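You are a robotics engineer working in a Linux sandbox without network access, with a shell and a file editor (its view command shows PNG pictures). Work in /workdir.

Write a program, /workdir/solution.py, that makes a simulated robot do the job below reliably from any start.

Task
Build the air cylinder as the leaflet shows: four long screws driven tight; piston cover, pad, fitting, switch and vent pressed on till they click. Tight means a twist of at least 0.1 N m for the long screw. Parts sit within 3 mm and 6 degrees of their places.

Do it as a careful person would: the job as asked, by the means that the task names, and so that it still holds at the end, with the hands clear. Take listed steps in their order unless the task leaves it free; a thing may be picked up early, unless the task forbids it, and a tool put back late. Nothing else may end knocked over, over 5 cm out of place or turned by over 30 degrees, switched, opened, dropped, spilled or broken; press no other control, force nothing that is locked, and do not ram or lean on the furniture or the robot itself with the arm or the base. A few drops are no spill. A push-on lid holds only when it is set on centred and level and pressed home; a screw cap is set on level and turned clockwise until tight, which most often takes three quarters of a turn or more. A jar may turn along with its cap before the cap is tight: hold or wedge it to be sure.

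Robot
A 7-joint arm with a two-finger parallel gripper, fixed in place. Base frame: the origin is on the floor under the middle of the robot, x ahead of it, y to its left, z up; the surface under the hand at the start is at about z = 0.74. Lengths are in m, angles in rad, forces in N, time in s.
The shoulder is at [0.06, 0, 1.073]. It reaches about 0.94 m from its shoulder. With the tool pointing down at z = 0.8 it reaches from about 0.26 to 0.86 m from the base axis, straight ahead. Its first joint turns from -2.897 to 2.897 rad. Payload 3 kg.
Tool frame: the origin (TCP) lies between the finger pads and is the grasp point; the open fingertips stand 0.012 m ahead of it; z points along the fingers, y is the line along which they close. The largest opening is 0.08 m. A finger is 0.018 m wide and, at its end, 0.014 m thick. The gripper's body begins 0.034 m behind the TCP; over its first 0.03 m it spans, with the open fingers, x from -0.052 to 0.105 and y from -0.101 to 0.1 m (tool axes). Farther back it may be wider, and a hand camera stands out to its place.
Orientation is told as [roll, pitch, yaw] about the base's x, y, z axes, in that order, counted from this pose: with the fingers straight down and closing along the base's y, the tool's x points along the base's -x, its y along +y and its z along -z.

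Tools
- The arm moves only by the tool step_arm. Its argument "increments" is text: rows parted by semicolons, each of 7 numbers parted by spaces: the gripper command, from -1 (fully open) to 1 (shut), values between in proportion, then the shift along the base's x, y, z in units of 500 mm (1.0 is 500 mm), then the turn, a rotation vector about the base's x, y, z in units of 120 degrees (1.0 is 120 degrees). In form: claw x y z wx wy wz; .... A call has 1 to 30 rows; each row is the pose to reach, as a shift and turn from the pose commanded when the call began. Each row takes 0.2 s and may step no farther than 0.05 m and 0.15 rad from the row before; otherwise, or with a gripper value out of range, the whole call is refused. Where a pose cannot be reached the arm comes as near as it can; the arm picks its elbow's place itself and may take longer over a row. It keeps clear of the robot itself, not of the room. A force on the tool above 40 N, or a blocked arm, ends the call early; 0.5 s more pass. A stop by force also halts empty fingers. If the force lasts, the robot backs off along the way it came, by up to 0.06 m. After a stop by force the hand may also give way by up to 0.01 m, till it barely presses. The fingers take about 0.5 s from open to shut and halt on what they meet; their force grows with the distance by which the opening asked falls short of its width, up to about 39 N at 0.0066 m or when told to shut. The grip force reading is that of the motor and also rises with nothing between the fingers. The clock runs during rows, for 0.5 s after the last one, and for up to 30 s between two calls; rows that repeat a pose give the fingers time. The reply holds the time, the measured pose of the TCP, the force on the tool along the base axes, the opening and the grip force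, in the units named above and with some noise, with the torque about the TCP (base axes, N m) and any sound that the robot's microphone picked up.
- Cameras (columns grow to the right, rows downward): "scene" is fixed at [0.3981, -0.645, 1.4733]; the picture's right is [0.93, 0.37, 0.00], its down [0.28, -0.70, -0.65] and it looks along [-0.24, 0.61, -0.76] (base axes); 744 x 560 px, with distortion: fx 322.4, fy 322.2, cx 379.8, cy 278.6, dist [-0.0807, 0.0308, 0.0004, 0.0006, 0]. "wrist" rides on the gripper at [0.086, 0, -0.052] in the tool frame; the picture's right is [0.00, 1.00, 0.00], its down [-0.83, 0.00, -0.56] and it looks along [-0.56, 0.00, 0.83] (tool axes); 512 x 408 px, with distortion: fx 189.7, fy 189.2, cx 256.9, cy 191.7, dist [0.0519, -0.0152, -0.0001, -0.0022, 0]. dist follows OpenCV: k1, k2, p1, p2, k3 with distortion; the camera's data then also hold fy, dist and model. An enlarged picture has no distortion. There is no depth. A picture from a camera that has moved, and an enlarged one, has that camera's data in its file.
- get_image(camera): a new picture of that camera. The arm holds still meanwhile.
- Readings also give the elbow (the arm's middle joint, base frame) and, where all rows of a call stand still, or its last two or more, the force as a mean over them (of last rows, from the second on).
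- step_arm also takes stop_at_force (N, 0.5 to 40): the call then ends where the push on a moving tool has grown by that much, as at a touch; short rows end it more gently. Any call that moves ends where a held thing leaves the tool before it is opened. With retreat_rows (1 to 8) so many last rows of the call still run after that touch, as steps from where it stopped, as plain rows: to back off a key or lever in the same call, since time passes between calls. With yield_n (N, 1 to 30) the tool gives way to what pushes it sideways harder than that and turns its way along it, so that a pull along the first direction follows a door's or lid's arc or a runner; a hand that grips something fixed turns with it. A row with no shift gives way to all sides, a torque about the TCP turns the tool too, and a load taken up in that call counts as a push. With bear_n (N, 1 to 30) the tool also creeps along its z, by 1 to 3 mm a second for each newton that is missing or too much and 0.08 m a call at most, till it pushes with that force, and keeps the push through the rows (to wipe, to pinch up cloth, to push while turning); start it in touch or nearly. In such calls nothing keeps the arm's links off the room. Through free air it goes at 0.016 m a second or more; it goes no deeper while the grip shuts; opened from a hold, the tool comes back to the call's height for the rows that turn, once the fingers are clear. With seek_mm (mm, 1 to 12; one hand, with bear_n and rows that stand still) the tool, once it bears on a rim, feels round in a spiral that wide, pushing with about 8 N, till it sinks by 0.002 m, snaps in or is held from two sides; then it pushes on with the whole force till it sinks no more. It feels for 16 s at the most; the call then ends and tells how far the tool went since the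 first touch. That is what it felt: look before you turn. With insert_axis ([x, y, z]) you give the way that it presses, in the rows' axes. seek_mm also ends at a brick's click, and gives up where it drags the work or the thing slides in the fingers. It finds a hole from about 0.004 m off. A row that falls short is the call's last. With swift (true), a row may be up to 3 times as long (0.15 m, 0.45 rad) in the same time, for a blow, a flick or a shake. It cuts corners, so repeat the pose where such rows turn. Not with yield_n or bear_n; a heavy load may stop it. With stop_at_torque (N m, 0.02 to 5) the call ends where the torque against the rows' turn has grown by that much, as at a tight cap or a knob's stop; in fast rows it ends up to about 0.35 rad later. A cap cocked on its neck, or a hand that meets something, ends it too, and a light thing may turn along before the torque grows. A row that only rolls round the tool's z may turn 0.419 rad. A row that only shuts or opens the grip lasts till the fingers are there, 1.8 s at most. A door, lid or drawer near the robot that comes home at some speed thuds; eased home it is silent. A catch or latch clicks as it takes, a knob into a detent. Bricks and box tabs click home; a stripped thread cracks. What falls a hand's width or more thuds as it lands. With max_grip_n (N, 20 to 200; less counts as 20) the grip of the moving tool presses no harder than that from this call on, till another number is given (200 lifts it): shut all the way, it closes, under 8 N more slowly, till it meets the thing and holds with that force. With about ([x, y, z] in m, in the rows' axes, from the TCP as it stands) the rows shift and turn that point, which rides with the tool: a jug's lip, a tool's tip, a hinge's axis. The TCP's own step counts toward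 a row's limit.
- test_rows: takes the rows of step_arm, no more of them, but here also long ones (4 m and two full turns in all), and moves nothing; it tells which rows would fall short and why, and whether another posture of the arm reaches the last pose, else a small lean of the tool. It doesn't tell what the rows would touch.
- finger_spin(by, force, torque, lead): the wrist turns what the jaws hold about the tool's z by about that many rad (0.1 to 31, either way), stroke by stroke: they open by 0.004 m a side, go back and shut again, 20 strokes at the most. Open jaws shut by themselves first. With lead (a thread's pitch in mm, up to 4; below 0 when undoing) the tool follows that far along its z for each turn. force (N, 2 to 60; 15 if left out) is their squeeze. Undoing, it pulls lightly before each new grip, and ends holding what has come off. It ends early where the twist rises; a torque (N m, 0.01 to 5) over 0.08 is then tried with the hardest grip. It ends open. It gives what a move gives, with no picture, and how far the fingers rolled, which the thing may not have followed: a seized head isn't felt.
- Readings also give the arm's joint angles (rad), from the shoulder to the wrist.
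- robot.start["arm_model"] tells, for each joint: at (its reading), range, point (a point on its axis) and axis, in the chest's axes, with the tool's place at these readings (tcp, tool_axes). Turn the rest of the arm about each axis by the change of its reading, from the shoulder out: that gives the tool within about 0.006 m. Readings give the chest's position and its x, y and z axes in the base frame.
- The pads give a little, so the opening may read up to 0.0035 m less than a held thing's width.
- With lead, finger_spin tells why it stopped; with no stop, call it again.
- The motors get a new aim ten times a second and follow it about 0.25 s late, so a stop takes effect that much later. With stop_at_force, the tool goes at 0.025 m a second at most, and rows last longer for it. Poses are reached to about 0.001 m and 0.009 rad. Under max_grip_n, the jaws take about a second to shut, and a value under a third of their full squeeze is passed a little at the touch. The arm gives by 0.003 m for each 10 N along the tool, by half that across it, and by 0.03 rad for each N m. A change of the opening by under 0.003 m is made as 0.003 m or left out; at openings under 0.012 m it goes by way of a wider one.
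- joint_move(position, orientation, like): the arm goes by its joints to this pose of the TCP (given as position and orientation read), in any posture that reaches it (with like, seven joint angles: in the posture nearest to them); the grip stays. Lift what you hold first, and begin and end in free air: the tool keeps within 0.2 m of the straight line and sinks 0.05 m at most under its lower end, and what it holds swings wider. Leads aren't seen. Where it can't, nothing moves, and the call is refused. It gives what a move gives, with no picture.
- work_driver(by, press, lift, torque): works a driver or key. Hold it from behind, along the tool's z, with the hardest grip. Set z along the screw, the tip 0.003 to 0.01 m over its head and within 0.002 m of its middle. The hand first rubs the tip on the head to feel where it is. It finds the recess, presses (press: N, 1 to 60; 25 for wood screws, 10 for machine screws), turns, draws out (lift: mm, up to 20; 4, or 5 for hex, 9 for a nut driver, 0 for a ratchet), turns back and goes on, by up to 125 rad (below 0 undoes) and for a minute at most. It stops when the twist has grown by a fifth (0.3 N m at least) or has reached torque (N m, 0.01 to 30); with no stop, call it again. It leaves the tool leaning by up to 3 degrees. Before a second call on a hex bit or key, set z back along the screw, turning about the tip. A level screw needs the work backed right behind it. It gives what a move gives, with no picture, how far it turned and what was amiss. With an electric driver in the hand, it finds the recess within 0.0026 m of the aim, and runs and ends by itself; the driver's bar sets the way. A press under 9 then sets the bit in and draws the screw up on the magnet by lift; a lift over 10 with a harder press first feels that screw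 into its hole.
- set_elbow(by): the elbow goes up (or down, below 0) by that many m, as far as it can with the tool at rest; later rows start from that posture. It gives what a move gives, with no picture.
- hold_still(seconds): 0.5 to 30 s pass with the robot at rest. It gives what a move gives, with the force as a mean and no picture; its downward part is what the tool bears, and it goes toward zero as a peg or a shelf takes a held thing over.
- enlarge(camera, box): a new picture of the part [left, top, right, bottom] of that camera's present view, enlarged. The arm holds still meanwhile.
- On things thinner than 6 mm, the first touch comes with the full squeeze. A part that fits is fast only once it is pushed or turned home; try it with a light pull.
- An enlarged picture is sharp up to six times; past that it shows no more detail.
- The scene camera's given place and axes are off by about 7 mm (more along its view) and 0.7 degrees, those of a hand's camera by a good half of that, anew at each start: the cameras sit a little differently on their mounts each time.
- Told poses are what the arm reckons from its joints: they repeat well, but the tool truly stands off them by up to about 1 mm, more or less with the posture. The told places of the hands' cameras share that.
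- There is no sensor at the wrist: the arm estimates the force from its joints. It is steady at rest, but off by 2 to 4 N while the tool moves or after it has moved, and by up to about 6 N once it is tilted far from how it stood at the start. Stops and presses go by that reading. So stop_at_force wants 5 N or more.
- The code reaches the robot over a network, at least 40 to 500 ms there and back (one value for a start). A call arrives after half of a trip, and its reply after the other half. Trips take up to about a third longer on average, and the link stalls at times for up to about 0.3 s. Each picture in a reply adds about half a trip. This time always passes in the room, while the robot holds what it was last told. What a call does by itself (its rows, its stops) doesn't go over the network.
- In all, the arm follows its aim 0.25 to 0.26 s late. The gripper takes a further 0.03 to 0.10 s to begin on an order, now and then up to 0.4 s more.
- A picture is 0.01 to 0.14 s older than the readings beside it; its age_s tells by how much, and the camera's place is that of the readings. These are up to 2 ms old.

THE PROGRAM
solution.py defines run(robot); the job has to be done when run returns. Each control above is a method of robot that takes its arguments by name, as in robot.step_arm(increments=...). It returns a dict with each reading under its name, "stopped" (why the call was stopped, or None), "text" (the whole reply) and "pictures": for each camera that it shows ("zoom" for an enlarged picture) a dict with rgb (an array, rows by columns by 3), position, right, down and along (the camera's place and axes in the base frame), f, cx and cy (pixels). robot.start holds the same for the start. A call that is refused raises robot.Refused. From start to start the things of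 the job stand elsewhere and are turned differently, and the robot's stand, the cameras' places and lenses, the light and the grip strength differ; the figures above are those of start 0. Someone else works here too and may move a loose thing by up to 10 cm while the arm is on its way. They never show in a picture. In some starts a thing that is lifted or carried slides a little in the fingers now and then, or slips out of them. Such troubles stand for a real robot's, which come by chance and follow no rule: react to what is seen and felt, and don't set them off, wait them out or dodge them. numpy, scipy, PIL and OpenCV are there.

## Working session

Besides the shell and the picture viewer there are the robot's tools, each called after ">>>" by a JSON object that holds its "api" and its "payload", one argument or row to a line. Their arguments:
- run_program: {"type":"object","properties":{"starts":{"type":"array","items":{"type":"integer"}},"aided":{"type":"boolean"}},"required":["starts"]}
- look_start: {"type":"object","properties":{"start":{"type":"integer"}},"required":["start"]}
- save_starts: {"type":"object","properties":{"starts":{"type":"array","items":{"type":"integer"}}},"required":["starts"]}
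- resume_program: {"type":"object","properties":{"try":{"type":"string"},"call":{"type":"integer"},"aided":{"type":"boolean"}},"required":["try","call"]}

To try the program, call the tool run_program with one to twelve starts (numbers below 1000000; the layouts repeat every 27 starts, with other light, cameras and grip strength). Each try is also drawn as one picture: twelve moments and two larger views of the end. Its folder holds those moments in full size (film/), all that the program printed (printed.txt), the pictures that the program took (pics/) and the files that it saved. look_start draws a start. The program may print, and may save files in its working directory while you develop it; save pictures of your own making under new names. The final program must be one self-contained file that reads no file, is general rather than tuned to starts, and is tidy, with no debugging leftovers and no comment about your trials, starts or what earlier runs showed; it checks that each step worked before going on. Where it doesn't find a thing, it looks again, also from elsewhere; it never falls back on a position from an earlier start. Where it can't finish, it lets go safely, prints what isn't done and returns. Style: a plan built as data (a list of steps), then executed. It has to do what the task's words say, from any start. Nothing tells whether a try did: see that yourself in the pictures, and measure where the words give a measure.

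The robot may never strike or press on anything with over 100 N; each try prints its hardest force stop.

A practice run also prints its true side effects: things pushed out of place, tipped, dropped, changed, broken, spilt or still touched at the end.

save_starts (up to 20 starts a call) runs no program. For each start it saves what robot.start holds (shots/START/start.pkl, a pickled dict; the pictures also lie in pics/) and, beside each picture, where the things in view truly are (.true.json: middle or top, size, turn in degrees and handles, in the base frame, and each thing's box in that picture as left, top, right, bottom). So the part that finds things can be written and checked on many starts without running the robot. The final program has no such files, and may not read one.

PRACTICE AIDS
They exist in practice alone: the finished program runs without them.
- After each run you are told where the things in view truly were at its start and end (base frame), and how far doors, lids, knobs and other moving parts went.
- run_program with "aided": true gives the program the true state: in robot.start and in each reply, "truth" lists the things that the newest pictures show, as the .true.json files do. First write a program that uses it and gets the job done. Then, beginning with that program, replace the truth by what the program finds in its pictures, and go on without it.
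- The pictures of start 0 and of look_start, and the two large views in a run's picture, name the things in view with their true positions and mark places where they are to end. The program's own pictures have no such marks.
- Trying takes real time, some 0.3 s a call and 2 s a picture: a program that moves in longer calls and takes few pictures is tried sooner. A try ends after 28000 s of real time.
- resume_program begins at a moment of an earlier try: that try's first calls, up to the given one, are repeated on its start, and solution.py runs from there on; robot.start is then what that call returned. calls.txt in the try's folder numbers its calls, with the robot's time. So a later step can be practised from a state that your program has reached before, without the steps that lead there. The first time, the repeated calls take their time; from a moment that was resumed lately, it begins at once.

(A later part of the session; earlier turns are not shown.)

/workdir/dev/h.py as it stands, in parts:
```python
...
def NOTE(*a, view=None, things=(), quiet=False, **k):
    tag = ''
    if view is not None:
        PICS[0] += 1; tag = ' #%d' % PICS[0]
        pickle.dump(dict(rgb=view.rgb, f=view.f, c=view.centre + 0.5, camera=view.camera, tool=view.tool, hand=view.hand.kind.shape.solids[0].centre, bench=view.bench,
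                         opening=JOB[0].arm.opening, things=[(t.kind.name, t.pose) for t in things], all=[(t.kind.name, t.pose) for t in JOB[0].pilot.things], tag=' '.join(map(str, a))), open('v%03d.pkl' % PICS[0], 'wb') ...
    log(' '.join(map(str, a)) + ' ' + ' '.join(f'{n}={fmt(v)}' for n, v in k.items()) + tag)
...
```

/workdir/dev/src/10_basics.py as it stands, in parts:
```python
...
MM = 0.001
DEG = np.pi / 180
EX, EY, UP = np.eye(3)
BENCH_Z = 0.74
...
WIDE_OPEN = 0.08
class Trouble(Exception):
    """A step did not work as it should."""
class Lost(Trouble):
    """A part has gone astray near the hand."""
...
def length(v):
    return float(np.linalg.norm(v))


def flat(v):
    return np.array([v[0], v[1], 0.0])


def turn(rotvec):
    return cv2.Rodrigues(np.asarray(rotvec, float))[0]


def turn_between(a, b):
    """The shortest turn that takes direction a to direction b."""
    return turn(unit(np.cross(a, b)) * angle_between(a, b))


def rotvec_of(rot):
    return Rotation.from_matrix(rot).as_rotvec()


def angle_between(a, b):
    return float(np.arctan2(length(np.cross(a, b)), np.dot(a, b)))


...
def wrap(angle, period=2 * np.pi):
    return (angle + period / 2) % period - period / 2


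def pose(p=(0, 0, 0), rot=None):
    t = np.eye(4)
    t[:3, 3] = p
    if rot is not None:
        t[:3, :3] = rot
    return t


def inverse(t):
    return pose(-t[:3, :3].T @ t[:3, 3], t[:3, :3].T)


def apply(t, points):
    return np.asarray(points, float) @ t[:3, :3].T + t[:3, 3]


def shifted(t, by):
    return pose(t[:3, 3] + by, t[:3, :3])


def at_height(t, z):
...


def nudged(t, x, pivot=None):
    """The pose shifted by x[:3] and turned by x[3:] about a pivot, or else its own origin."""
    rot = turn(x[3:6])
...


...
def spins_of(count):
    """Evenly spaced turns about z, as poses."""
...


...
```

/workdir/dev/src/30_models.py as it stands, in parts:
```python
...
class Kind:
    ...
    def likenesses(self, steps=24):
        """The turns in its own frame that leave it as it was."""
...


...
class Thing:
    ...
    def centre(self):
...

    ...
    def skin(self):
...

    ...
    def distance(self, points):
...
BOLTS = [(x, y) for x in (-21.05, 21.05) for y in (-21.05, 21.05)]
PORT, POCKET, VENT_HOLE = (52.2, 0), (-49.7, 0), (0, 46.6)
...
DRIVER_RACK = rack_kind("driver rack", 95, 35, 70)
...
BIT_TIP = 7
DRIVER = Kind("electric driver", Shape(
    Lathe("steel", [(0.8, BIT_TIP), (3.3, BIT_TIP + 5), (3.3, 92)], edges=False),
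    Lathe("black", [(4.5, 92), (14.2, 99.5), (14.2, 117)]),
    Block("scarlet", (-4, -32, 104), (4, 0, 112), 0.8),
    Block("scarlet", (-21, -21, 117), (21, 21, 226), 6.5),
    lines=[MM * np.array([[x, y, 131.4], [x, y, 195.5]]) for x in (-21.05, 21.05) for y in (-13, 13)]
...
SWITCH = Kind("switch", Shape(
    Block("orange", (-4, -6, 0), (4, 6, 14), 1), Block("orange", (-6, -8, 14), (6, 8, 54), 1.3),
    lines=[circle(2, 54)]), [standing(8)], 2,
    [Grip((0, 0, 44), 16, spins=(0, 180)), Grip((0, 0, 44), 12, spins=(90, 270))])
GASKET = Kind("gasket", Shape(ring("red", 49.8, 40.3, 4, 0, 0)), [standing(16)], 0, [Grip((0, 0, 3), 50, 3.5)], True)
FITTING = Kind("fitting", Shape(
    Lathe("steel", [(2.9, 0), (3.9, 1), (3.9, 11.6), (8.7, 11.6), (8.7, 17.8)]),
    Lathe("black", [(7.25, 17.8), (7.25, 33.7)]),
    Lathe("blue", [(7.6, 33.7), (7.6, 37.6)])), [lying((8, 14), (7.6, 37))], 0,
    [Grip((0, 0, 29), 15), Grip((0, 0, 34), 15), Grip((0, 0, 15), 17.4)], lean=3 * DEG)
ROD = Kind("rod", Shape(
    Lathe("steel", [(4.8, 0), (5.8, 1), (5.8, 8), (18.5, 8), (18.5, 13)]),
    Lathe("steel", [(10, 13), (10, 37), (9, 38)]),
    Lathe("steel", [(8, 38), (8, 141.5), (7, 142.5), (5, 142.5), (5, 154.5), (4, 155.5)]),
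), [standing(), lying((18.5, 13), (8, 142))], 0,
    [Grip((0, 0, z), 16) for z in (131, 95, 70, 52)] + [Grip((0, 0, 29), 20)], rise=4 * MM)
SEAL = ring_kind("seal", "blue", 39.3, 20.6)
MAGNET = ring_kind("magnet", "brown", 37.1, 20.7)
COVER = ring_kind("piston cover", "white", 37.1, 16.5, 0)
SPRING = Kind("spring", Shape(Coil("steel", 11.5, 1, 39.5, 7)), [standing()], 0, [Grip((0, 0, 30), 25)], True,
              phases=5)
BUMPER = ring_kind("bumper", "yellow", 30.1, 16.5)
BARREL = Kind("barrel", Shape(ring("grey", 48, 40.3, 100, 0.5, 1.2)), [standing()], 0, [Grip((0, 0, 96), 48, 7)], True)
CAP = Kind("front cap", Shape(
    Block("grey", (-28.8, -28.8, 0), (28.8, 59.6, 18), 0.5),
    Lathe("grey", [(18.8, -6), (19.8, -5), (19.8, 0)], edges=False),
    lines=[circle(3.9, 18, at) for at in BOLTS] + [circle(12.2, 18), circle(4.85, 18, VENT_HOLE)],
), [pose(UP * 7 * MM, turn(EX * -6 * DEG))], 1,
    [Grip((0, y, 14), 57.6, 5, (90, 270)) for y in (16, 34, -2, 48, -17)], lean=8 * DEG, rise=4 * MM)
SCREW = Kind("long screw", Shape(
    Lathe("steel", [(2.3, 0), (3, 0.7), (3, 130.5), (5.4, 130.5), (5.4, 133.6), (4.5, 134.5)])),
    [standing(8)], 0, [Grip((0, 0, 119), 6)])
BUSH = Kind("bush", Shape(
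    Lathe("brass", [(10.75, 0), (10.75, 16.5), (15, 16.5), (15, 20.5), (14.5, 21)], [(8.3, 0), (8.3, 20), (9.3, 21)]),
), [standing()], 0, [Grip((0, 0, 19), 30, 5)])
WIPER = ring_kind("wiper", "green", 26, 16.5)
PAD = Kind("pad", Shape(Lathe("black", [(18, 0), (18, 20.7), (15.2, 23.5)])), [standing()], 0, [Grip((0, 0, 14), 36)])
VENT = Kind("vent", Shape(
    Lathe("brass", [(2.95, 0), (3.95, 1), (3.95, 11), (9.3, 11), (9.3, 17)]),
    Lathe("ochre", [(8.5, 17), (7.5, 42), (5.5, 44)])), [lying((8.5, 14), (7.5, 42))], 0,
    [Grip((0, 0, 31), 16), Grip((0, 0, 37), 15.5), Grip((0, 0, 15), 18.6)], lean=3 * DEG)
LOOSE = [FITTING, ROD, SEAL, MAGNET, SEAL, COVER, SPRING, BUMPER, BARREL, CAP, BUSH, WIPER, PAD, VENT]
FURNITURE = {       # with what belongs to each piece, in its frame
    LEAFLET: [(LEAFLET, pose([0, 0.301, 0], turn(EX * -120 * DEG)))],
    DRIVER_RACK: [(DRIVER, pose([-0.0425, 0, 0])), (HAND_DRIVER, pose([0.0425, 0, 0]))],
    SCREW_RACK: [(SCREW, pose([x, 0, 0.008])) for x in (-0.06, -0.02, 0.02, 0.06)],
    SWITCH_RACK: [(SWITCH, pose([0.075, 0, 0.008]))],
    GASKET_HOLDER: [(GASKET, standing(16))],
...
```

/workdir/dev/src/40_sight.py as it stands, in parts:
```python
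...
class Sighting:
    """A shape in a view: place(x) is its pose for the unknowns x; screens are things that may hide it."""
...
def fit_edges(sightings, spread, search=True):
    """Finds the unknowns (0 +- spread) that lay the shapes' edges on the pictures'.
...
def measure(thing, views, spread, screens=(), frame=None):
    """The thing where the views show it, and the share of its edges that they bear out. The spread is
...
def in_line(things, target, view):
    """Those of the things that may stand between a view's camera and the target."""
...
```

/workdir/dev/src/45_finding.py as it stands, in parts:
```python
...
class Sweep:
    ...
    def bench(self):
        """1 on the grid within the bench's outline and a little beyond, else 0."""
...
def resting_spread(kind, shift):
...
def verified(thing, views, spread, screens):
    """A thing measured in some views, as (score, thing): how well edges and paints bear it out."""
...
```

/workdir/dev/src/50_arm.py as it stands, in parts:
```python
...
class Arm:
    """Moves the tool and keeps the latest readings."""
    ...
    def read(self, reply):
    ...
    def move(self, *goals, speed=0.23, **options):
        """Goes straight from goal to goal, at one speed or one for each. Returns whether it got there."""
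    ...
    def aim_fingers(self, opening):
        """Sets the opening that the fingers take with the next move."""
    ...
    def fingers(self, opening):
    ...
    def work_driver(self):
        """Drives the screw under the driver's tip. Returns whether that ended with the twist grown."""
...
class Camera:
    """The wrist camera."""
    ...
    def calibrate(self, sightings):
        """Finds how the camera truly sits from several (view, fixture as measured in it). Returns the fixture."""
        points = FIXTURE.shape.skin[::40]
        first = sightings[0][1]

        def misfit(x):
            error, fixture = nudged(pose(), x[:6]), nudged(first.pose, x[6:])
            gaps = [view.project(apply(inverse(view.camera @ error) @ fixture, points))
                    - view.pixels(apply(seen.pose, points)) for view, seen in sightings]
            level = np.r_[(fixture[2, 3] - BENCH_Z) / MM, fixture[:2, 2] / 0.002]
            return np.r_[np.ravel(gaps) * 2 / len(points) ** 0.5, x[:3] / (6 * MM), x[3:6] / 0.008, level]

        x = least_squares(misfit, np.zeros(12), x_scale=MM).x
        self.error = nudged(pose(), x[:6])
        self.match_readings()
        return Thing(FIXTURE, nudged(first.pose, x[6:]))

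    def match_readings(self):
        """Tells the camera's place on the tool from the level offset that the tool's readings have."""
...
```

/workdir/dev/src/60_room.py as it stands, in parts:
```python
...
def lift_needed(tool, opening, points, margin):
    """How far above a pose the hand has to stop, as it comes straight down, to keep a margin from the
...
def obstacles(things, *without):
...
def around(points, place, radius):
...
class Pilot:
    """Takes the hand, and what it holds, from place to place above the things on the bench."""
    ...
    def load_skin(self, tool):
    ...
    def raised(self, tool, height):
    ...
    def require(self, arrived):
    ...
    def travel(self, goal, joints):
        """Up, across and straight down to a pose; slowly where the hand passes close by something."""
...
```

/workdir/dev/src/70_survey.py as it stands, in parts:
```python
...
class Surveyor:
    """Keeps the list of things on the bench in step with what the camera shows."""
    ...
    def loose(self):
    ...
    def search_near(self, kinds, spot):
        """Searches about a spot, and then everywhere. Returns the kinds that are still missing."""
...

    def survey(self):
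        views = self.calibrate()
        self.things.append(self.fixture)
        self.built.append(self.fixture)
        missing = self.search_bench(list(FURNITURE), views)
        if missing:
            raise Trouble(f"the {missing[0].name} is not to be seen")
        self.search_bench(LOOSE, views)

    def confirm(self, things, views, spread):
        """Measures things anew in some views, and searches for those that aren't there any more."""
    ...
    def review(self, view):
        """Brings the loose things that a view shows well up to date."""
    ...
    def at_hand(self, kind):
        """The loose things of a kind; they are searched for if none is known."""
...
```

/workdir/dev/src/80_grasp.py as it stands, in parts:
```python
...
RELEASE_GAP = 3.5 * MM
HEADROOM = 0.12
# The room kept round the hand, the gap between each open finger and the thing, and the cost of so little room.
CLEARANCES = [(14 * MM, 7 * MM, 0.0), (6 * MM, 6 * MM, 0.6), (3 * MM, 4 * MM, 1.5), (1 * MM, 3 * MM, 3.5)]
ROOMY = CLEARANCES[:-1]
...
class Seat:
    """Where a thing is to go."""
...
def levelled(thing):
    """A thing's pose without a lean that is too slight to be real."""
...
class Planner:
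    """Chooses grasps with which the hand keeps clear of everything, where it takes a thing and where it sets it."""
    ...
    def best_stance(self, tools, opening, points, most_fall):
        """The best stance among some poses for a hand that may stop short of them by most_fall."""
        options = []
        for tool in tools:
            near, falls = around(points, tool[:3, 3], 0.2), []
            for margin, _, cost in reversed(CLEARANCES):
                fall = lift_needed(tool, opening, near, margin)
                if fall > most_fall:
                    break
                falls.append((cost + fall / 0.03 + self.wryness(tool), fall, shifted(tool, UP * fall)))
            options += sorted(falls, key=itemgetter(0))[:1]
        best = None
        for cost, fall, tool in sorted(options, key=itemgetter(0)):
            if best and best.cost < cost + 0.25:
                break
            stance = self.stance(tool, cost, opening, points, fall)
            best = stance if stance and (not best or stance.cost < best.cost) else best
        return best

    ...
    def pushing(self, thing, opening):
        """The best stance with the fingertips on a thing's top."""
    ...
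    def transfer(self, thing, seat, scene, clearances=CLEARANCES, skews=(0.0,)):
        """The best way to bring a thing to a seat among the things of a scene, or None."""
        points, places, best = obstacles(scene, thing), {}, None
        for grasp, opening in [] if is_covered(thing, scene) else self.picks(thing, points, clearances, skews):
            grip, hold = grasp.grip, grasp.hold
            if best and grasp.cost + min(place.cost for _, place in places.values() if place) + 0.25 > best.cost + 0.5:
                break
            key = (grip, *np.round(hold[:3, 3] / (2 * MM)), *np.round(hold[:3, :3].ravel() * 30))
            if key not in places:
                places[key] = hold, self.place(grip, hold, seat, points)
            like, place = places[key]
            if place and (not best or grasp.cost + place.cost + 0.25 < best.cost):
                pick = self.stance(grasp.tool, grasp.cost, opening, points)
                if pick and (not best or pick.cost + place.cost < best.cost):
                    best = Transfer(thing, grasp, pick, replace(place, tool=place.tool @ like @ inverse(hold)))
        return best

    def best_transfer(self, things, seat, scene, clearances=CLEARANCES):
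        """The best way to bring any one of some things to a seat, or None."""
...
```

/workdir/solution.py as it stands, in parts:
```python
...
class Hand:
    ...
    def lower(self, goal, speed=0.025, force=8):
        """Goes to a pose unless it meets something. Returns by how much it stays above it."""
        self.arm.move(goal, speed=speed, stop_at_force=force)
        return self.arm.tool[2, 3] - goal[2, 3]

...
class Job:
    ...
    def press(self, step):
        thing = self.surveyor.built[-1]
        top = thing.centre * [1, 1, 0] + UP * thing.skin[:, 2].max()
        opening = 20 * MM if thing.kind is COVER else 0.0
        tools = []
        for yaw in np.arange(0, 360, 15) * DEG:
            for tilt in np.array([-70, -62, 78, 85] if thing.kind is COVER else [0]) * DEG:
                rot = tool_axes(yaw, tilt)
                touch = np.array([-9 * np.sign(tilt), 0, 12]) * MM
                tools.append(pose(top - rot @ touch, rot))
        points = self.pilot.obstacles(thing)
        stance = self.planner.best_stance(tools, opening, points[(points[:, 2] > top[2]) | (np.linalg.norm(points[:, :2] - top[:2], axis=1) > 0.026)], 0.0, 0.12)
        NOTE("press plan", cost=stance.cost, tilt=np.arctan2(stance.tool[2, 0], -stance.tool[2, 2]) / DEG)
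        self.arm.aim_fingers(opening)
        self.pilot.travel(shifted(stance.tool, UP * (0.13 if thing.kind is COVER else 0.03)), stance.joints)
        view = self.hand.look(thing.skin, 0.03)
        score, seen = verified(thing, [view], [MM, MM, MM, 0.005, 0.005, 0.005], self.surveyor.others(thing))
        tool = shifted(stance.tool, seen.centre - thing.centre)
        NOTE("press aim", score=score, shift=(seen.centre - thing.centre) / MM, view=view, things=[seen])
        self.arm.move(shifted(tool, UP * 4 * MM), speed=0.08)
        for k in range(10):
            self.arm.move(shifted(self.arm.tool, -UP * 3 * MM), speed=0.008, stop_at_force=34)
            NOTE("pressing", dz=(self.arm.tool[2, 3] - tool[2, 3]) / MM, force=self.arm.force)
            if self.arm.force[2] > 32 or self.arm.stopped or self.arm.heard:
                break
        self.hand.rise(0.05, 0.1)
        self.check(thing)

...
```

```bash
cd /workdir; python3 - <<'E'
def sub(f,a,b,n=1):
    s=open(f).read(); assert s.count(a)>=1,(f,a); open(f,'w').write(s.replace(a,b,n))
g='dev/src/80_grasp.py'
sub(g,'''            if best and grasp.cost + min(place.cost for _, place in places.values() if place) + 0.25 > best.cost + 0.5:
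''','''            if best and grasp.cost + FALL_COST * best.place.fall + 0.25 > best.cost:
''')
sub(g,'cost + fall / 0.03 + self.wryness','cost + FALL_COST * fall + self.wryness')
sub(g,'HEADROOM = 0.12\n','HEADROOM = 0.12\nFALL_COST = 30\n')
E
cat > dev/src/90_skills.py <<'E'


# ---------------------------------------------------------------- handling the parts

# How far a held thing may be from its planned hold, along and about the tool's axes: as gripped, turned, slid.
HOLD_SPREADS = [[1.2 * MM, 0.6 * MM, 1.2 * MM, 0.01, 0.02, 0.01],
                [1.5 * MM, 0.6 * MM, 1.5 * MM, 0.01, 0.07, 0.01],
                [6 * MM, 0.6 * MM, 6 * MM, 0.02, 0.2, 0.02]]
# Where to feel for a hole on one try after another, along the tool's x and y.
DITHER = MM * np.array([[0, 0, 0], [0, 0, 0], [1.5, 0, 0], [-1.5, 0, 0], [0, 1.5, 0], [0, -1.5, 0]])


class Hand:
    """Takes things, carries them and sets them down, by what the camera shows and the arm feels."""

    def __init__(self, surveyor, planner):
        self.surveyor, self.planner = surveyor, planner
        self.pilot, self.camera = surveyor.pilot, surveyor.camera
        self.arm, self.things = self.pilot.arm, surveyor.things
        self.taken = None           # the transfer by which the load was taken

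    def look(self, points, margin):
        view = self.camera.look(points, margin)
        self.arm.tool = view.tool
        return view

    def lower(self, goal, speed=0.025, force=8):
        """Goes to a pose unless it meets something. Returns by how much it stays above it."""
        self.arm.move(goal, speed=speed, stop_at_force=force)
        return self.arm.tool[2, 3] - goal[2, 3]

    def sink(self, goal):
        """Lowers the load; a rim that it meets may steer it aside. Returns by how much it stays above the goal."""
        short, before = self.lower(goal), 1.0
        while 1.5 * MM < short < before - 0.7 * MM:
            short, before = self.lower(shifted(self.arm.tool, -UP * short), 0.015, 12), short
        return short

    def withdraw(self, least=0.06):
        """Rises till the fingers are above what stands near them."""
        tool = self.arm.tool
        top = around(obstacles(self.things), tool[:3, 3], 0.03)[:, 2].max(initial=0)
        self.arm.move(shifted(tool, UP * 0.02), shifted(tool, UP * max(least, top + 0.035 - tool[2, 3])), speed=[0.05, 0.15])

    def holds(self):
        return bool(self.pilot.load) and self.arm.opening > 0.3 * self.taken.grasp.grip.width * MM

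    def require_load(self):
        if not self.holds():
            kind, self.pilot.load = self.pilot.load.kind, None
            raise Lost(kind)

    def grasp_pose(self, transfer, planned):
        """The pose for a planned grasp, now that the thing has been seen anew. It has to be clear still."""
        thing, pick = transfer.thing, transfer.pick
        change = np.r_[thing.centre - planned.centre, UP * wrap(thing.yaw - planned.yaw)]
        tool = nudged(pick.tool, change, planned.centre)
        if (thing not in self.things or length(change[:3]) > 10 * MM or abs(change[5]) > 10 * DEG
                or abs(thing.pose[2, 2] - planned.pose[2, 2]) > 0.1
                or lift_needed(tool, pick.opening, obstacles(self.things, thing), 0.0) > 3 * MM):
            raise Trouble(f"things about the {thing.kind.name} are not where they were")
        return tool

    def take(self, transfer):
        thing, pick, arm, pilot, surveyor = transfer.thing, transfer.pick, self.arm, self.pilot, self.surveyor
        planned = copy(thing)
        tall = [other.skin for other in surveyor.loose()
                if other.kind in LOOSE and other.centre[2] > BENCH_Z + 15 * MM and other.distance(thing.centre) < 0.2]
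        arm.aim_fingers(pick.opening)
        pilot.travel(pilot.raised(shifted(pick.tool, UP * HEADROOM), Pilot.CRUISE), pick.joints)
        above = self.look(np.vstack([thing.skin, *tall]), 0.08)
        surveyor.review(above)
        pilot.travel(shifted(self.grasp_pose(transfer, planned), UP * 0.04), pick.joints)
        surveyor.confirm([thing], [above, self.look(thing.skin, 10 * MM)],
                         np.maximum(resting_spread(thing.kind, 1.5 * MM), MM))
        tool = self.grasp_pose(transfer, planned)
        pilot.travel(shifted(tool, UP * (thing.skin[:, 2].max() + 18 * MM - tool[2, 3]).clip(15 * MM, 0.04)), pick.joints)
        short = self.lower(tool)
        if short < 2.5 * MM:
            arm.fingers(0.0)
        NOTE("grip", thing.kind.name, short=short / MM, opening=arm.opening / MM, width=transfer.grasp.grip.width)
        if not -5 * MM < arm.opening - transfer.grasp.grip.width * MM < 3 * MM:
            arm.fingers(pick.opening)
            self.withdraw()
            raise Trouble(f"the fingers did not get round the {thing.kind.name}")
        self.things.remove(thing)
        self.taken, pilot.load = transfer, Thing(thing.kind, transfer.grasp.hold)
        arrived = arm.move(shifted(arm.tool, UP * 0.03), pilot.raised(shifted(arm.tool, UP * 0.03), Pilot.CRUISE), speed=[0.06, 0.2])
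        self.require_load()
        pilot.require(arrived)

    def let_go(self, opening, where):
        """Opens the fingers and rises. Returns the thing, which is taken to be at a pose."""
        thing = Thing(self.pilot.load.kind, where)
        self.arm.fingers(opening)
        self.pilot.load = None
        self.things.append(thing)
        self.withdraw()
        return thing

    def lay_down(self, stance):
        """Sets the load down by feel, and looks where it has come to lie."""
        tool = shifted(stance.tool, -UP * stance.fall)
        self.pilot.travel(shifted(tool, UP * (self.taken.thing.pose[2, 3] - BENCH_Z + 0.02 + self.rack_depth())), stance.joints)
        self.sink(tool)
        self.require_load()
        thing = self.let_go(stance.opening, tool @ self.taken.grasp.hold)
        self.surveyor.confirm([thing], [self.look(thing.skin, 0.03)], resting_spread(thing.kind, 4 * MM))

    def rack_depth(self):
        """How far the load reached down into the furniture that it was taken from."""
        thing = self.taken.thing
        racks = [other.skin[:, 2].max() for other in self.things
                 if other.kind in FURNITURE and other.distance(thing.skin).min() < -3 * MM]
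        return max(racks, default=BENCH_Z) - BENCH_Z

    def work_shift(self, view, work, screen):
        """How far a view shows the work from where it is known to be, which is the arm's own error there."""
        return fit_edges([Sighting(view, thing.kind.shape, lambda x, t=thing.pose: shifted(t, x),
                                   in_line([screen] + [other for other in work if other is not thing], thing, view))
                          for thing in work], [MM, MM, MM])[0] if work else np.zeros(3)

    def aim(self, goal, work):
        """Measures the load in the fingers and the work under it, in one picture. Returns the pose
        of the tool that brings the load to its goal."""
        self.require_load()
        load, grasp = self.pilot.load, self.taken.grasp
        view = self.look(np.vstack([self.pilot.load_skin(self.arm.tool), Thing(load.kind, goal).skin]), 15 * MM)
        fits = [measure(Thing(load.kind, view.tool @ grasp.hold), [view], spread, work, view.tool @ pose(UP * 3 * MM))
                for spread in HOLD_SPREADS]
        rank = int(np.argmax([support - 0.04 * rank for rank, (_, support) in enumerate(fits)]))
        held, support = fits[rank]
        shift = self.work_shift(view, work, held)
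        NOTE("aim", rank=rank, support=[fit[1] for fit in fits], moved=(apply(inverse(view.tool), held.centre) - apply(grasp.hold, load.kind.shape.centre)) / MM, turned=angle_between((view.tool @ grasp.hold)[:3, 2], held.pose[:3, 2]) / DEG, shift=shift / MM, view=view, things=[held] + [Thing(t.kind, shifted(t.pose, shift)) for t in work])
        if support < 0.18:
            raise Trouble(f"the {load.kind.name} is not to be made out in the fingers")
        load.pose = inverse(view.tool) @ held.pose
        if rank:
            grasp.hold = load.pose
        rot = goal[:3, :3] if load.kind.folds else turn_between(held.pose[:3, 2], goal[:3, 2]) @ held.pose[:3, :3]
        return pose(goal[:3, 3] + shift, rot) @ inverse(load.pose)

    def bring(self, seat, place=None):
        """Carries the load to just above the mouth of a seat. Returns the stance for letting go, as aimed."""
        for _ in range(3):
            grasp, kind = self.taken.grasp, self.pilot.load.kind
            place = place or self.planner.place(grasp.grip, grasp.hold, seat, obstacles(self.things))
            if not place:
                raise Trouble(f"the {kind.name} cannot be set down as it is held")
            seated = shifted(place.tool, -UP * place.fall)
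            goal = Thing(kind, seated @ grasp.hold)
            bottom, girth = goal.skin[:, 2].min(), np.linalg.norm((goal.skin - goal.pose[:3, 3])[:, :2], axis=1).max()
            top = around(obstacles(seat.work), goal.pose[:3, 3], girth + 2 * MM)[:, 2].max(initial=seat.mouth)
            high, low = top + 25 * MM - bottom, max(seat.mouth + 8 * MM - bottom, place.fall)
            self.pilot.travel(shifted(seated, UP * high), place.joints)
            tool = self.aim(goal.pose, seat.work)
            if length(tool[:3, 3] - seated[:3, 3]) < 8 * MM and angle_between(tool[:3, 2], seated[:3, 2]) < 5 * DEG:
                self.pilot.require(self.arm.move(shifted(tool, UP * (high - 12 * MM)), shifted(tool, UP * low), speed=0.05))
                return replace(place, tool=shifted(self.aim(goal.pose, seat.work), UP * place.fall))
            place = None
        raise Trouble(f"the {kind.name} does not stay put in the fingers")

    def line_up(self, tool):
        """Moves level till the tool is straight above a pose."""
        apart = inverse(tool) @ at_height(self.arm.tool, tool[2, 3])
        if length(apart[:3, 3]) > 0.3 * MM or length(rotvec_of(apart[:3, :3])) > 0.3 * DEG:
            self.arm.move(at_height(tool, max(self.arm.tool[2, 3] - 3 * MM, tool[2, 3])), speed=0.02)

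    def set_down(self, seat, place=None):
        """Sets the load in a seat, far enough for it to be guided the rest of the way. Returns the thing."""
        for offset in DITHER:
            aimed = self.bring(seat, place)
            tool = shifted(aimed.tool, flat(aimed.tool[:3, :3] @ offset))
            self.line_up(tool)
            start = self.arm.tool
            short = self.sink(tool)
            NOTE("lowered", short=short / MM, fall=aimed.fall / MM, force=self.arm.force)
            self.require_load()
            if short + aimed.fall < seat.most_fall or short < 1.5 * MM:
                return self.let_go(aimed.opening, seat.poses[0])
            self.arm.move(at_height(self.arm.tool, start[2, 3]), speed=0.05)
            place = None
        raise Trouble(f"the {self.pilot.load.kind.name} does not go in")

    def locate(self, thing, work, reach):
        """Looks for a thing at its pose and up to a height above it. Returns it as seen, or None."""
        view = self.look(np.vstack([thing.skin, thing.skin + UP * reach]), 20 * MM)
        shift, best, most = self.work_shift(view, work, thing), None, 0.15
        for lift in np.arange(0, reach + MM, 4 * MM):
            score, seen = verified(Thing(thing.kind, shifted(thing.pose, shift + UP * lift)), [view],
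                                   [0.7 * MM, 0.7 * MM, 1.5 * MM, 0.03, 0.03, 0.03], work)
            score *= 1.25 if lift == 0 else 1
            if score > most:
                best, most = Thing(thing.kind, shifted(seen.pose, -shift)), score
        NOTE("locate", thing.kind.name, score=most, off=((best or thing).centre - thing.centre) / MM, lean=angle_between((best or thing).pose[:3, 2], UP) / DEG, yaw=wrap((best or thing).yaw - thing.yaw) / DEG, shift=shift / MM, view=view, things=[Thing(thing.kind, shifted((best or thing).pose, shift))])
        return best

    def touch(self, thing, opening, above):
        """Lowers the fingertips on a thing that may stand some way above its pose, and pushes it lightly.
        Returns how far above its pose they find it."""
        stance = self.planner.pushing(thing, opening)
        self.arm.aim_fingers(opening)
        self.pilot.travel(shifted(stance.tool, UP * (above + 8 * MM)), stance.joints)
        height = self.lower(shifted(stance.tool, -UP * 9 * MM), force=12) - 9 * MM
        NOTE("touch", thing.kind.name, height=height / MM, force=self.arm.force)
        return height

    def press(self, force):
        """Pushes down, a little harder each time, till there is a click. Returns whether there was one."""
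        for _ in range(10):
            if "snap" in self.arm.sounds or self.arm.force[2] > force:
                break
            if not self.arm.move(shifted(self.arm.tool, -UP * 3 * MM), speed=0.015):
                break
            NOTE("pressing", z=(self.arm.tool[2, 3] - BENCH_Z) / MM, force=self.arm.force)
        return "snap" in self.arm.sounds
E
cat > dev/src/95_plan.py <<'E'


# ---------------------------------------------------------------- the steps

class Survey:
    def __str__(self):
        return "find the fixture, the parts and the driver"

    def run(self, job):
        job.surveyor.survey()


class ClearWays:
    def __str__(self):
        return "move aside the parts that would be hard to get at"

    def run(self, job):
        """Goes through the plan in thought, and makes room where a part could not be taken in its turn."""
        used, added = [], []
        for step in PLAN:
            if isinstance(step, Put):
                seat = step.seat(job)
                transfer = job.clear_way(step.kind, seat, used, added, ROOMY)
                used += [transfer.thing] if transfer else job.parts(step.kind, used)[:1]
                added.append(Thing(step.kind, seat.poses[0]))


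@dataclass
class Put:
    """Sets a part in its seat. Lengths are in mm, in the fixture's frame."""
    kind: Kind
    height: float               # of the seat
    mouth: float                # the height of the rim or pin that guides the part
    most_fall: float            # how far it may slide down by itself
    astride: float = 0          # the opening at which the fingertips bear on its top
    at: tuple = (0, 0)

    def __str__(self):
        return f"put the {self.kind.name} in its place"

    def seat(self, job):
        seated = job.frame() @ pose(np.r_[self.at, self.height] * MM)
        return Seat([seated @ likeness for likeness in self.kind.likenesses()], self.most_fall * MM,
                    job.frame()[2, 3] + self.mouth * MM, tuple(job.surveyor.built))

    def run(self, job):
        seat = self.seat(job)
        job.surveyor.at_hand(self.kind)
        transfer = (job.planner.best_transfer(job.parts(self.kind), seat, job.things)
                    or job.clear_way(self.kind, seat))
        if not transfer:
            raise Trouble(f"the hand cannot get at the {self.kind.name}")
        NOTE("plan", self.kind.name, cost=(transfer.pick.cost, transfer.place.cost), fall=transfer.place.fall / MM, tilt=[np.arctan2(T[2, 0], -T[2, 2]) / DEG for T in (transfer.pick.tool, transfer.place.tool)])
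        job.arm.sounds = ""
        job.hand.take(transfer)
        thing = job.hand.set_down(seat, transfer.place)
        self.check(job, thing, seat)
        job.surveyor.built.append(thing)

    def check(self, job, thing, seat):
        """Makes sure that the part has gone all the way down; one that hangs is pushed on."""
        hand = job.hand
        seen = hand.locate(thing, seat.work, 12 * MM)
        if seen and length(seen.centre - thing.centre) < 3 * MM and angle_between(seen.pose[:3, 2], UP) < 4 * DEG:
            thing.pose = nudged(thing.pose, np.r_[np.zeros(5), wrap(seen.yaw - thing.yaw)])
            return
        reach = seat.mouth + 15 * MM - thing.pose[2, 3]
        height = hand.touch(thing, self.astride * MM, reach)
        hand.withdraw()
        if abs(height) > 3 * MM:
            seen = height > 0 and hand.locate(thing, seat.work, reach)
            if not seen:
                job.things.remove(thing)
                raise Lost(thing.kind)
            thing.pose = seen.pose
            raise Trouble(f"the {thing.kind.name} is stuck above its seat")


@dataclass
class Press:
    """Presses the part that was put last."""
    kind: Kind
    astride: float = 0

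    def __str__(self):
        return f"press the {self.kind.name} on till it clicks"

    def run(self, job):
        job.hand.touch(job.surveyor.built[-1], self.astride * MM, 3 * MM)
        clicked = job.hand.press(35)
        job.hand.withdraw()
        if not clicked:
            raise Trouble(f"the {self.kind.name} did not click")


@dataclass
class Drive:
    """Drives a long screw, with the electric driver."""
    at: tuple

    def __str__(self):
        return "drive a long screw tight"

    def run(self, job):
        standing, driven = (job.frame() @ pose(np.r_[self.at, height] * MM) for height in (SCREW_SET, SCREW_DRIVEN))
        screw = min((thing for thing in job.surveyor.built if thing.kind is SCREW),
                    key=lambda thing: length(thing.pose[:3, 3] - standing[:3, 3]))
        head = screw.skin[:, 2].max()
        over = at_height(standing, head + (6 - BIT_TIP) * MM)
        seat = Seat([over @ spin for spin in spins_of(12)], 0.0, head, tuple(job.surveyor.built))
        job.hold(DRIVER, seat)
        tool = job.hand.bring(seat).tool
        job.hand.line_up(tool)
        job.hand.lower(tool)
        tight = job.arm.work_driver()
        tip = apply(job.arm.tool @ job.pilot.load.pose, UP * BIT_TIP * MM)
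        NOTE("driven", tight=tight, tip=apply(inverse(driven), tip) / MM)
        job.arm.move(shifted(job.arm.tool, UP * 0.035), speed=0.06)
        job.hand.require_load()
        if not tight or tip[2] > Thing(SCREW, driven).skin[:, 2].max() - MM:
            raise Trouble("the screw is not driven home")
        screw.pose = driven


class ReturnDriver:
    def __str__(self):
        return "put the electric driver back in its rack"

    def run(self, job):
        rack = next(thing for thing in job.things if thing.kind is DRIVER_RACK)
        seat = Seat([job.driver_home], 0.03, rack.skin[:, 2].max())
        job.hold(DRIVER, seat)
        driver = job.hand.set_down(seat)
        if not job.hand.locate(driver, [rack], 4 * MM):
            job.things.remove(driver)
            raise Lost(DRIVER)


BLOCK_TOP, BOSS_TOP, PISTON_TOP, BARREL_TOP, CAP_TOP, ROD_SHOULDER, ROD_TIP = 34, 44, 74, 137.4, 155.6, 178, 191.3
SCREW_SET, SCREW_DRIVEN = 32.5, 26.5

PLAN = [
    Survey(),
    ClearWays(),
    Put(GASKET, 34, BOSS_TOP, most_fall=8, astride=42),
    Put(FITTING, 24.3, BLOCK_TOP, most_fall=8, at=PORT),
    Press(FITTING),
    Put(SWITCH, 20.7, BLOCK_TOP, most_fall=10, at=POCKET),
    Press(SWITCH),
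    Put(ROD, 35.8, BOSS_TOP, most_fall=4),
    Put(SEAL, 49, ROD_SHOULDER, most_fall=125, astride=25),
    Put(MAGNET, 57, ROD_SHOULDER, most_fall=117, astride=25),
    Put(SEAL, 65, ROD_SHOULDER, most_fall=109, astride=25),
    Put(COVER, 74, ROD_SHOULDER, most_fall=100, astride=21),
    Press(COVER, astride=21),
    Put(SPRING, 82, ROD_SHOULDER, most_fall=90, astride=21),
    Put(BUMPER, 122.5, ROD_SHOULDER, most_fall=52, astride=21),
    Put(BARREL, 37.4, PISTON_TOP, most_fall=28, astride=34),
    Put(CAP, 137.6, BARREL_TOP, most_fall=4, astride=34),
    *[Put(SCREW, SCREW_SET, CAP_TOP, most_fall=25, at=at) for at in BOLTS],
    *[Drive(at) for at in BOLTS],
    ReturnDriver(),
    Put(BUSH, 139.6, ROD_SHOULDER, most_fall=13, astride=21),
    Put(WIPER, 160.8, ROD_SHOULDER, most_fall=14, astride=21),
    Put(PAD, 178.3, ROD_TIP, most_fall=9),
    Press(PAD),
    Put(VENT, 144.6, CAP_TOP, most_fall=8, at=VENT_HOLE),
    Press(VENT),
]


# ---------------------------------------------------------------- the job

class Job:
    VEERS = np.array([0, 0, 50, -50, 100, -100]) * DEG      # each new try at a step comes from another side

    def __init__(self, robot):
        self.arm, self.things = Arm(robot), []
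        self.pilot = Pilot(self.arm, self.things)
        self.surveyor = Surveyor(self.pilot, Camera(self.arm))
        self.planner = Planner(self.arm.chain, self.things)
        self.hand = Hand(self.surveyor, self.planner)
        self.driver_home = None

    def frame(self):
        """The fixture's frame; once the front cap is on, turned as that is."""
        built = self.surveyor.built
        host = next((thing for thing in built if thing.kind is CAP), built[0])
        return pose(built[0].pose[:3, 3], host.pose[:3, :3])

    def parts(self, kind, used=()):
        return [thing for thing in self.surveyor.loose() if thing.kind is kind and thing not in used]

    def clear_way(self, kind, seat, used=(), added=(), clearances=CLEARANCES):
        """Moves things aside till a part of a kind can be brought to a seat, in a scene that lacks the
        used things and has the added ones. Returns the transfer for that, or None."""
        for moves_left in (3, 2, 1, 0):
            scene, parts = [thing for thing in self.things if thing not in used] + list(added), self.parts(kind, used)
            transfer = self.planner.best_transfer(parts, seat, scene, clearances)
            remedies = (self.planner.remedy(part, seat, scene, self.surveyor.loose()) for part in parts)
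            remedy = moves_left and not transfer and next(filter(None, remedies), None)
            if not remedy:
                NOTE("rehearsed", kind.name, cost=(transfer.pick.cost, transfer.place.cost) if transfer else "NONE")
                return transfer
            NOTE("aside", remedy.thing.kind.name, "for", kind.name, cost=(remedy.pick.cost, remedy.place.cost), span=remedy.grasp.span / MM, grip=remedy.grasp.grip.point)
            self.hand.take(remedy)
            self.hand.lay_down(remedy.place)

    def hold(self, kind, seat):
        """Takes a tool for use at a seat, unless it is in the hand."""
        if not self.pilot.load:
            transfer = self.planner.best_transfer(self.surveyor.at_hand(kind), seat, self.things)
            if not transfer:
                raise Trouble(f"the hand cannot get at the {kind.name}")
            self.hand.take(transfer)
            if self.driver_home is None:
                self.driver_home = levelled(transfer.thing)

    def recover(self, trouble, keep=None):
        """Puts the load back, unless it is of the kind to keep, and searches for a part that has gone astray."""
        try:
            if self.pilot.load:
                self.arm.fingers(0.0)
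                self.hand.require_load()
                if self.pilot.load.kind is not keep:
                    self.hand.lay_down(self.hand.taken.pick)
        except Lost as lost:
            trouble = lost
        if isinstance(trouble, Lost):
            self.arm.aim_fingers(WIDE_OPEN)
            self.surveyor.search_near([trouble.kind], self.arm.tool[:3, 3])

    def do(self, step):
        for veer in self.VEERS:
            self.planner.veer = veer
            try:
                return step.run(self)
            except Trouble as trouble:
                print(f"While trying to {step}: {trouble}.")
                NOTE("TROUBLE", trouble)
                self.recover(trouble, keep=DRIVER)
        raise Trouble(f"could not {step}")

    def finish(self):
        """Leaves the hand empty and well above the bench."""
        try:
            self.recover(None)
        except Trouble:
            self.hand.lower(at_height(self.arm.tool, BENCH_Z))
            self.arm.fingers(WIDE_OPEN)
            self.pilot.load = None
        self.arm.move(self.pilot.raised(self.arm.tool, 0.28), speed=0.1)
E
cat > dev/run.py <<'E'


def run(robot):
    job, steps = Job(robot), list(PLAN)
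    try:
        while steps:
            job.do(steps[0])
            steps.pop(0)
    except (Trouble, robot.Refused) as trouble:
        print(f"Stopped: {trouble}. Not done: {'; '.join(map(str, steps))}.")
    job.finish()
    if not steps:
        print("The air cylinder is built.")
E
python3 - <<'E'
def sub(f,a,b,n=1):
    s=open(f).read(); assert s.count(a)>=1,(f,a); open(f,'w').write(s.replace(a,b,n))
sub('/workdir/dev/src/70_survey.py','''    def survey(self):
        views = self.calibrate()
        self.things.append(self.fixture)
        self.built.append(self.fixture)
''','''    def survey(self):
        views = self.calibrate()
        self.things[:], self.built = [self.fixture], [self.fixture]
''')
sub('/workdir/dev/src/50_arm.py','''        self.error = nudged(pose(), x[:6])
        self.match_readings()''','''        self.error = self.error @ nudged(pose(), x[:6])
        self.match_readings()''')
E
grep -n "camera.error" dev/src/70_survey.py
```

```text
72:            view.camera = view.camera @ self.camera.error
```

```bash
cd /workdir; ls -la . dev dev/src; wc -l dev/src/*.py dev/run.py dev/h.py; cat dev/mk.sh
```

```text
.:
total 128
drwxr-xr-x  7 agent agent  4096 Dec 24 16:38 .
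drwxr-xr-x 22 root  root   4096 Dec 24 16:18 ..
drwxr-xr-x  5 agent agent  4096 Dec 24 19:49 dev
drwxr-xr-x  2 agent agent  4096 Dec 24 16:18 pics
drwxr-xr-x 48 agent agent  4096 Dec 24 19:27 runs
drwxr-xr-x 32 agent agent  4096 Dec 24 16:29 shots
-rw-r--r--  1 agent agent 90128 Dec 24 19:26 solution.py
drwxr-xr-x  3 agent agent  4096 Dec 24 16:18 start0

dev:
total 13160
drwxr-xr-x 5 agent agent    4096 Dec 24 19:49 .
drwxr-xr-x 7 agent agent    4096 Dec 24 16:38 ..
-rw-r--r-- 1 agent agent    2273 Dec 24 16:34 base.py
-rw-r--r-- 1 agent agent    1156 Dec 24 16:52 cal1.py
-rw-r--r-- 1 agent agent    2694 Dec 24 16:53 cal2.py
-rw-r--r-- 1 agent agent    2858 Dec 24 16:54 cal3.py
-rw-r--r-- 1 agent agent    1888 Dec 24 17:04 cal4.py
-rw-r--r-- 1 agent agent    2245 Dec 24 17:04 cal5.py
-rw-r--r-- 1 agent agent    1572 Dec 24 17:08 cal6.py
-rw-r--r-- 1 agent agent      89 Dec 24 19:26 cfg.json
-rw-r--r-- 1 agent agent    1677 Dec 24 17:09 col1.py
-rw-r--r-- 1 agent agent     950 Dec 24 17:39 d1.py
-rw-r--r-- 1 agent agent    1477 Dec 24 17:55 d2.py
-rw-r--r-- 1 agent agent    1180 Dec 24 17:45 d3.py
-rw-r--r-- 1 agent agent    1641 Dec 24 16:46 e1.py
-rw-r--r-- 1 agent agent    2651 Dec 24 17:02 e2.py
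-rw-r--r-- 1 agent agent     985 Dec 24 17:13 e3.py
-rw-r--r-- 1 agent agent    1469 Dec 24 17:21 e4.py
-rw-r--r-- 1 agent agent     440 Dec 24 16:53 eye4.pkl
drwxr-xr-x 2 agent agent    4096 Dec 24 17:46 found
-rw-r--r-- 1 agent agent    4226 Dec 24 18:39 h.py
-rw-r--r-- 1 agent agent     921 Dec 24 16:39 hand.py
-rw-r--r-- 1 agent agent 2836296 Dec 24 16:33 leaf.png
-rw-r--r-- 1 agent agent    7060 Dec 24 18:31 lib.py
-rw-r--r-- 1 agent agent 2581641 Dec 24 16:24 m0.png
-rw-r--r-- 1 agent agent  904334 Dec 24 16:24 m12.png
-rw-r--r-- 1 agent agent 2745109 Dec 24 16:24 m6.png
-rwxr-xr-x 1 agent agent     225 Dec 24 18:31 mk.sh
-rw-r--r-- 1 agent agent    1033 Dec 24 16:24 mont.py
-rw-r--r-- 1 agent agent    1799 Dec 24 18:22 p1.py
-rw-r--r-- 1 agent agent    1372 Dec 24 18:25 p2.py
-rw-r--r-- 1 agent agent    1321 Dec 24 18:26 p3.py
-rw-r--r-- 1 agent agent    1031 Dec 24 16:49 rect.py
-rw-r--r-- 1 agent agent     347 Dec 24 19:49 run.py
-rw-r--r-- 1 agent agent 1257699 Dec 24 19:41 show.png
-rw-r--r-- 1 agent agent     335 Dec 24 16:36 show.py
-rw-r--r-- 1 agent agent 2963149 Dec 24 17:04 show2.png
drwxr-xr-x 2 agent agent    4096 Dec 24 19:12 src
drwxr-xr-x 2 agent agent    4096 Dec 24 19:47 src_draft
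-rw-r--r-- 1 agent agent     471 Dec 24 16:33 stitch.py
-rw-r--r-- 1 agent agent     415 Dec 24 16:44 sv.py
-rw-r--r-- 1 agent agent     719 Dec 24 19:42 t.py
-rw-r--r-- 1 agent agent     511 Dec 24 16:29 tr.py
-rw-r--r-- 1 agent agent    1054 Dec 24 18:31 v.py
-rw-r--r-- 1 agent agent    1098 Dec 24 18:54 x1.py
-rw-r--r-- 1 agent agent    1051 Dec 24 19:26 x2.py

dev/src:
total 132
drwxr-xr-x 2 agent agent  4096 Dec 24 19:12 .
drwxr-xr-x 5 agent agent  4096 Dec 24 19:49 ..
-rw-r--r-- 1 agent agent  3105 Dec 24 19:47 10_basics.py
-rw-r--r-- 1 agent agent  8481 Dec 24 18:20 20_shapes.py
-rw-r--r-- 1 agent agent  8933 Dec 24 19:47 30_models.py
-rw-r--r-- 1 agent agent 11314 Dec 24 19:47 40_sight.py
-rw-r--r-- 1 agent agent 11580 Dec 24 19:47 45_finding.py
-rw-r--r-- 1 agent agent 11338 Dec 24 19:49 50_arm.py
-rw-r--r-- 1 agent agent  6350 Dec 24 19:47 60_room.py
-rw-r--r-- 1 agent agent  8096 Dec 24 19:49 70_survey.py
-rw-r--r-- 1 agent agent 13122 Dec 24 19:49 80_grasp.py
-rw-r--r-- 1 agent agent 12726 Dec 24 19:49 90_skills.py
-rw-r--r-- 1 agent agent 10711 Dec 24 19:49 95_plan.py
   125 dev/src/10_basics.py
   178 dev/src/20_shapes.py
   183 dev/src/30_models.py
   227 dev/src/40_sight.py
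   213 dev/src/45_finding.py
   222 dev/src/50_arm.py
   122 dev/src/60_room.py
   152 dev/src/70_survey.py
   249 dev/src/80_grasp.py
   216 dev/src/90_skills.py
   252 dev/src/95_plan.py
    13 dev/run.py
    67 dev/h.py
  2219 total
#!/bin/sh
# usage: dev/mk.sh '{"resume":..., "until":..}'
cd /workdir; echo "${1:-{\}}" > dev/cfg.json; cat dev/src/*.py dev/h.py > solution.py; python3 -c "import ast;ast.parse(open('solution.py').read())"; cat dev/cfg.json
```

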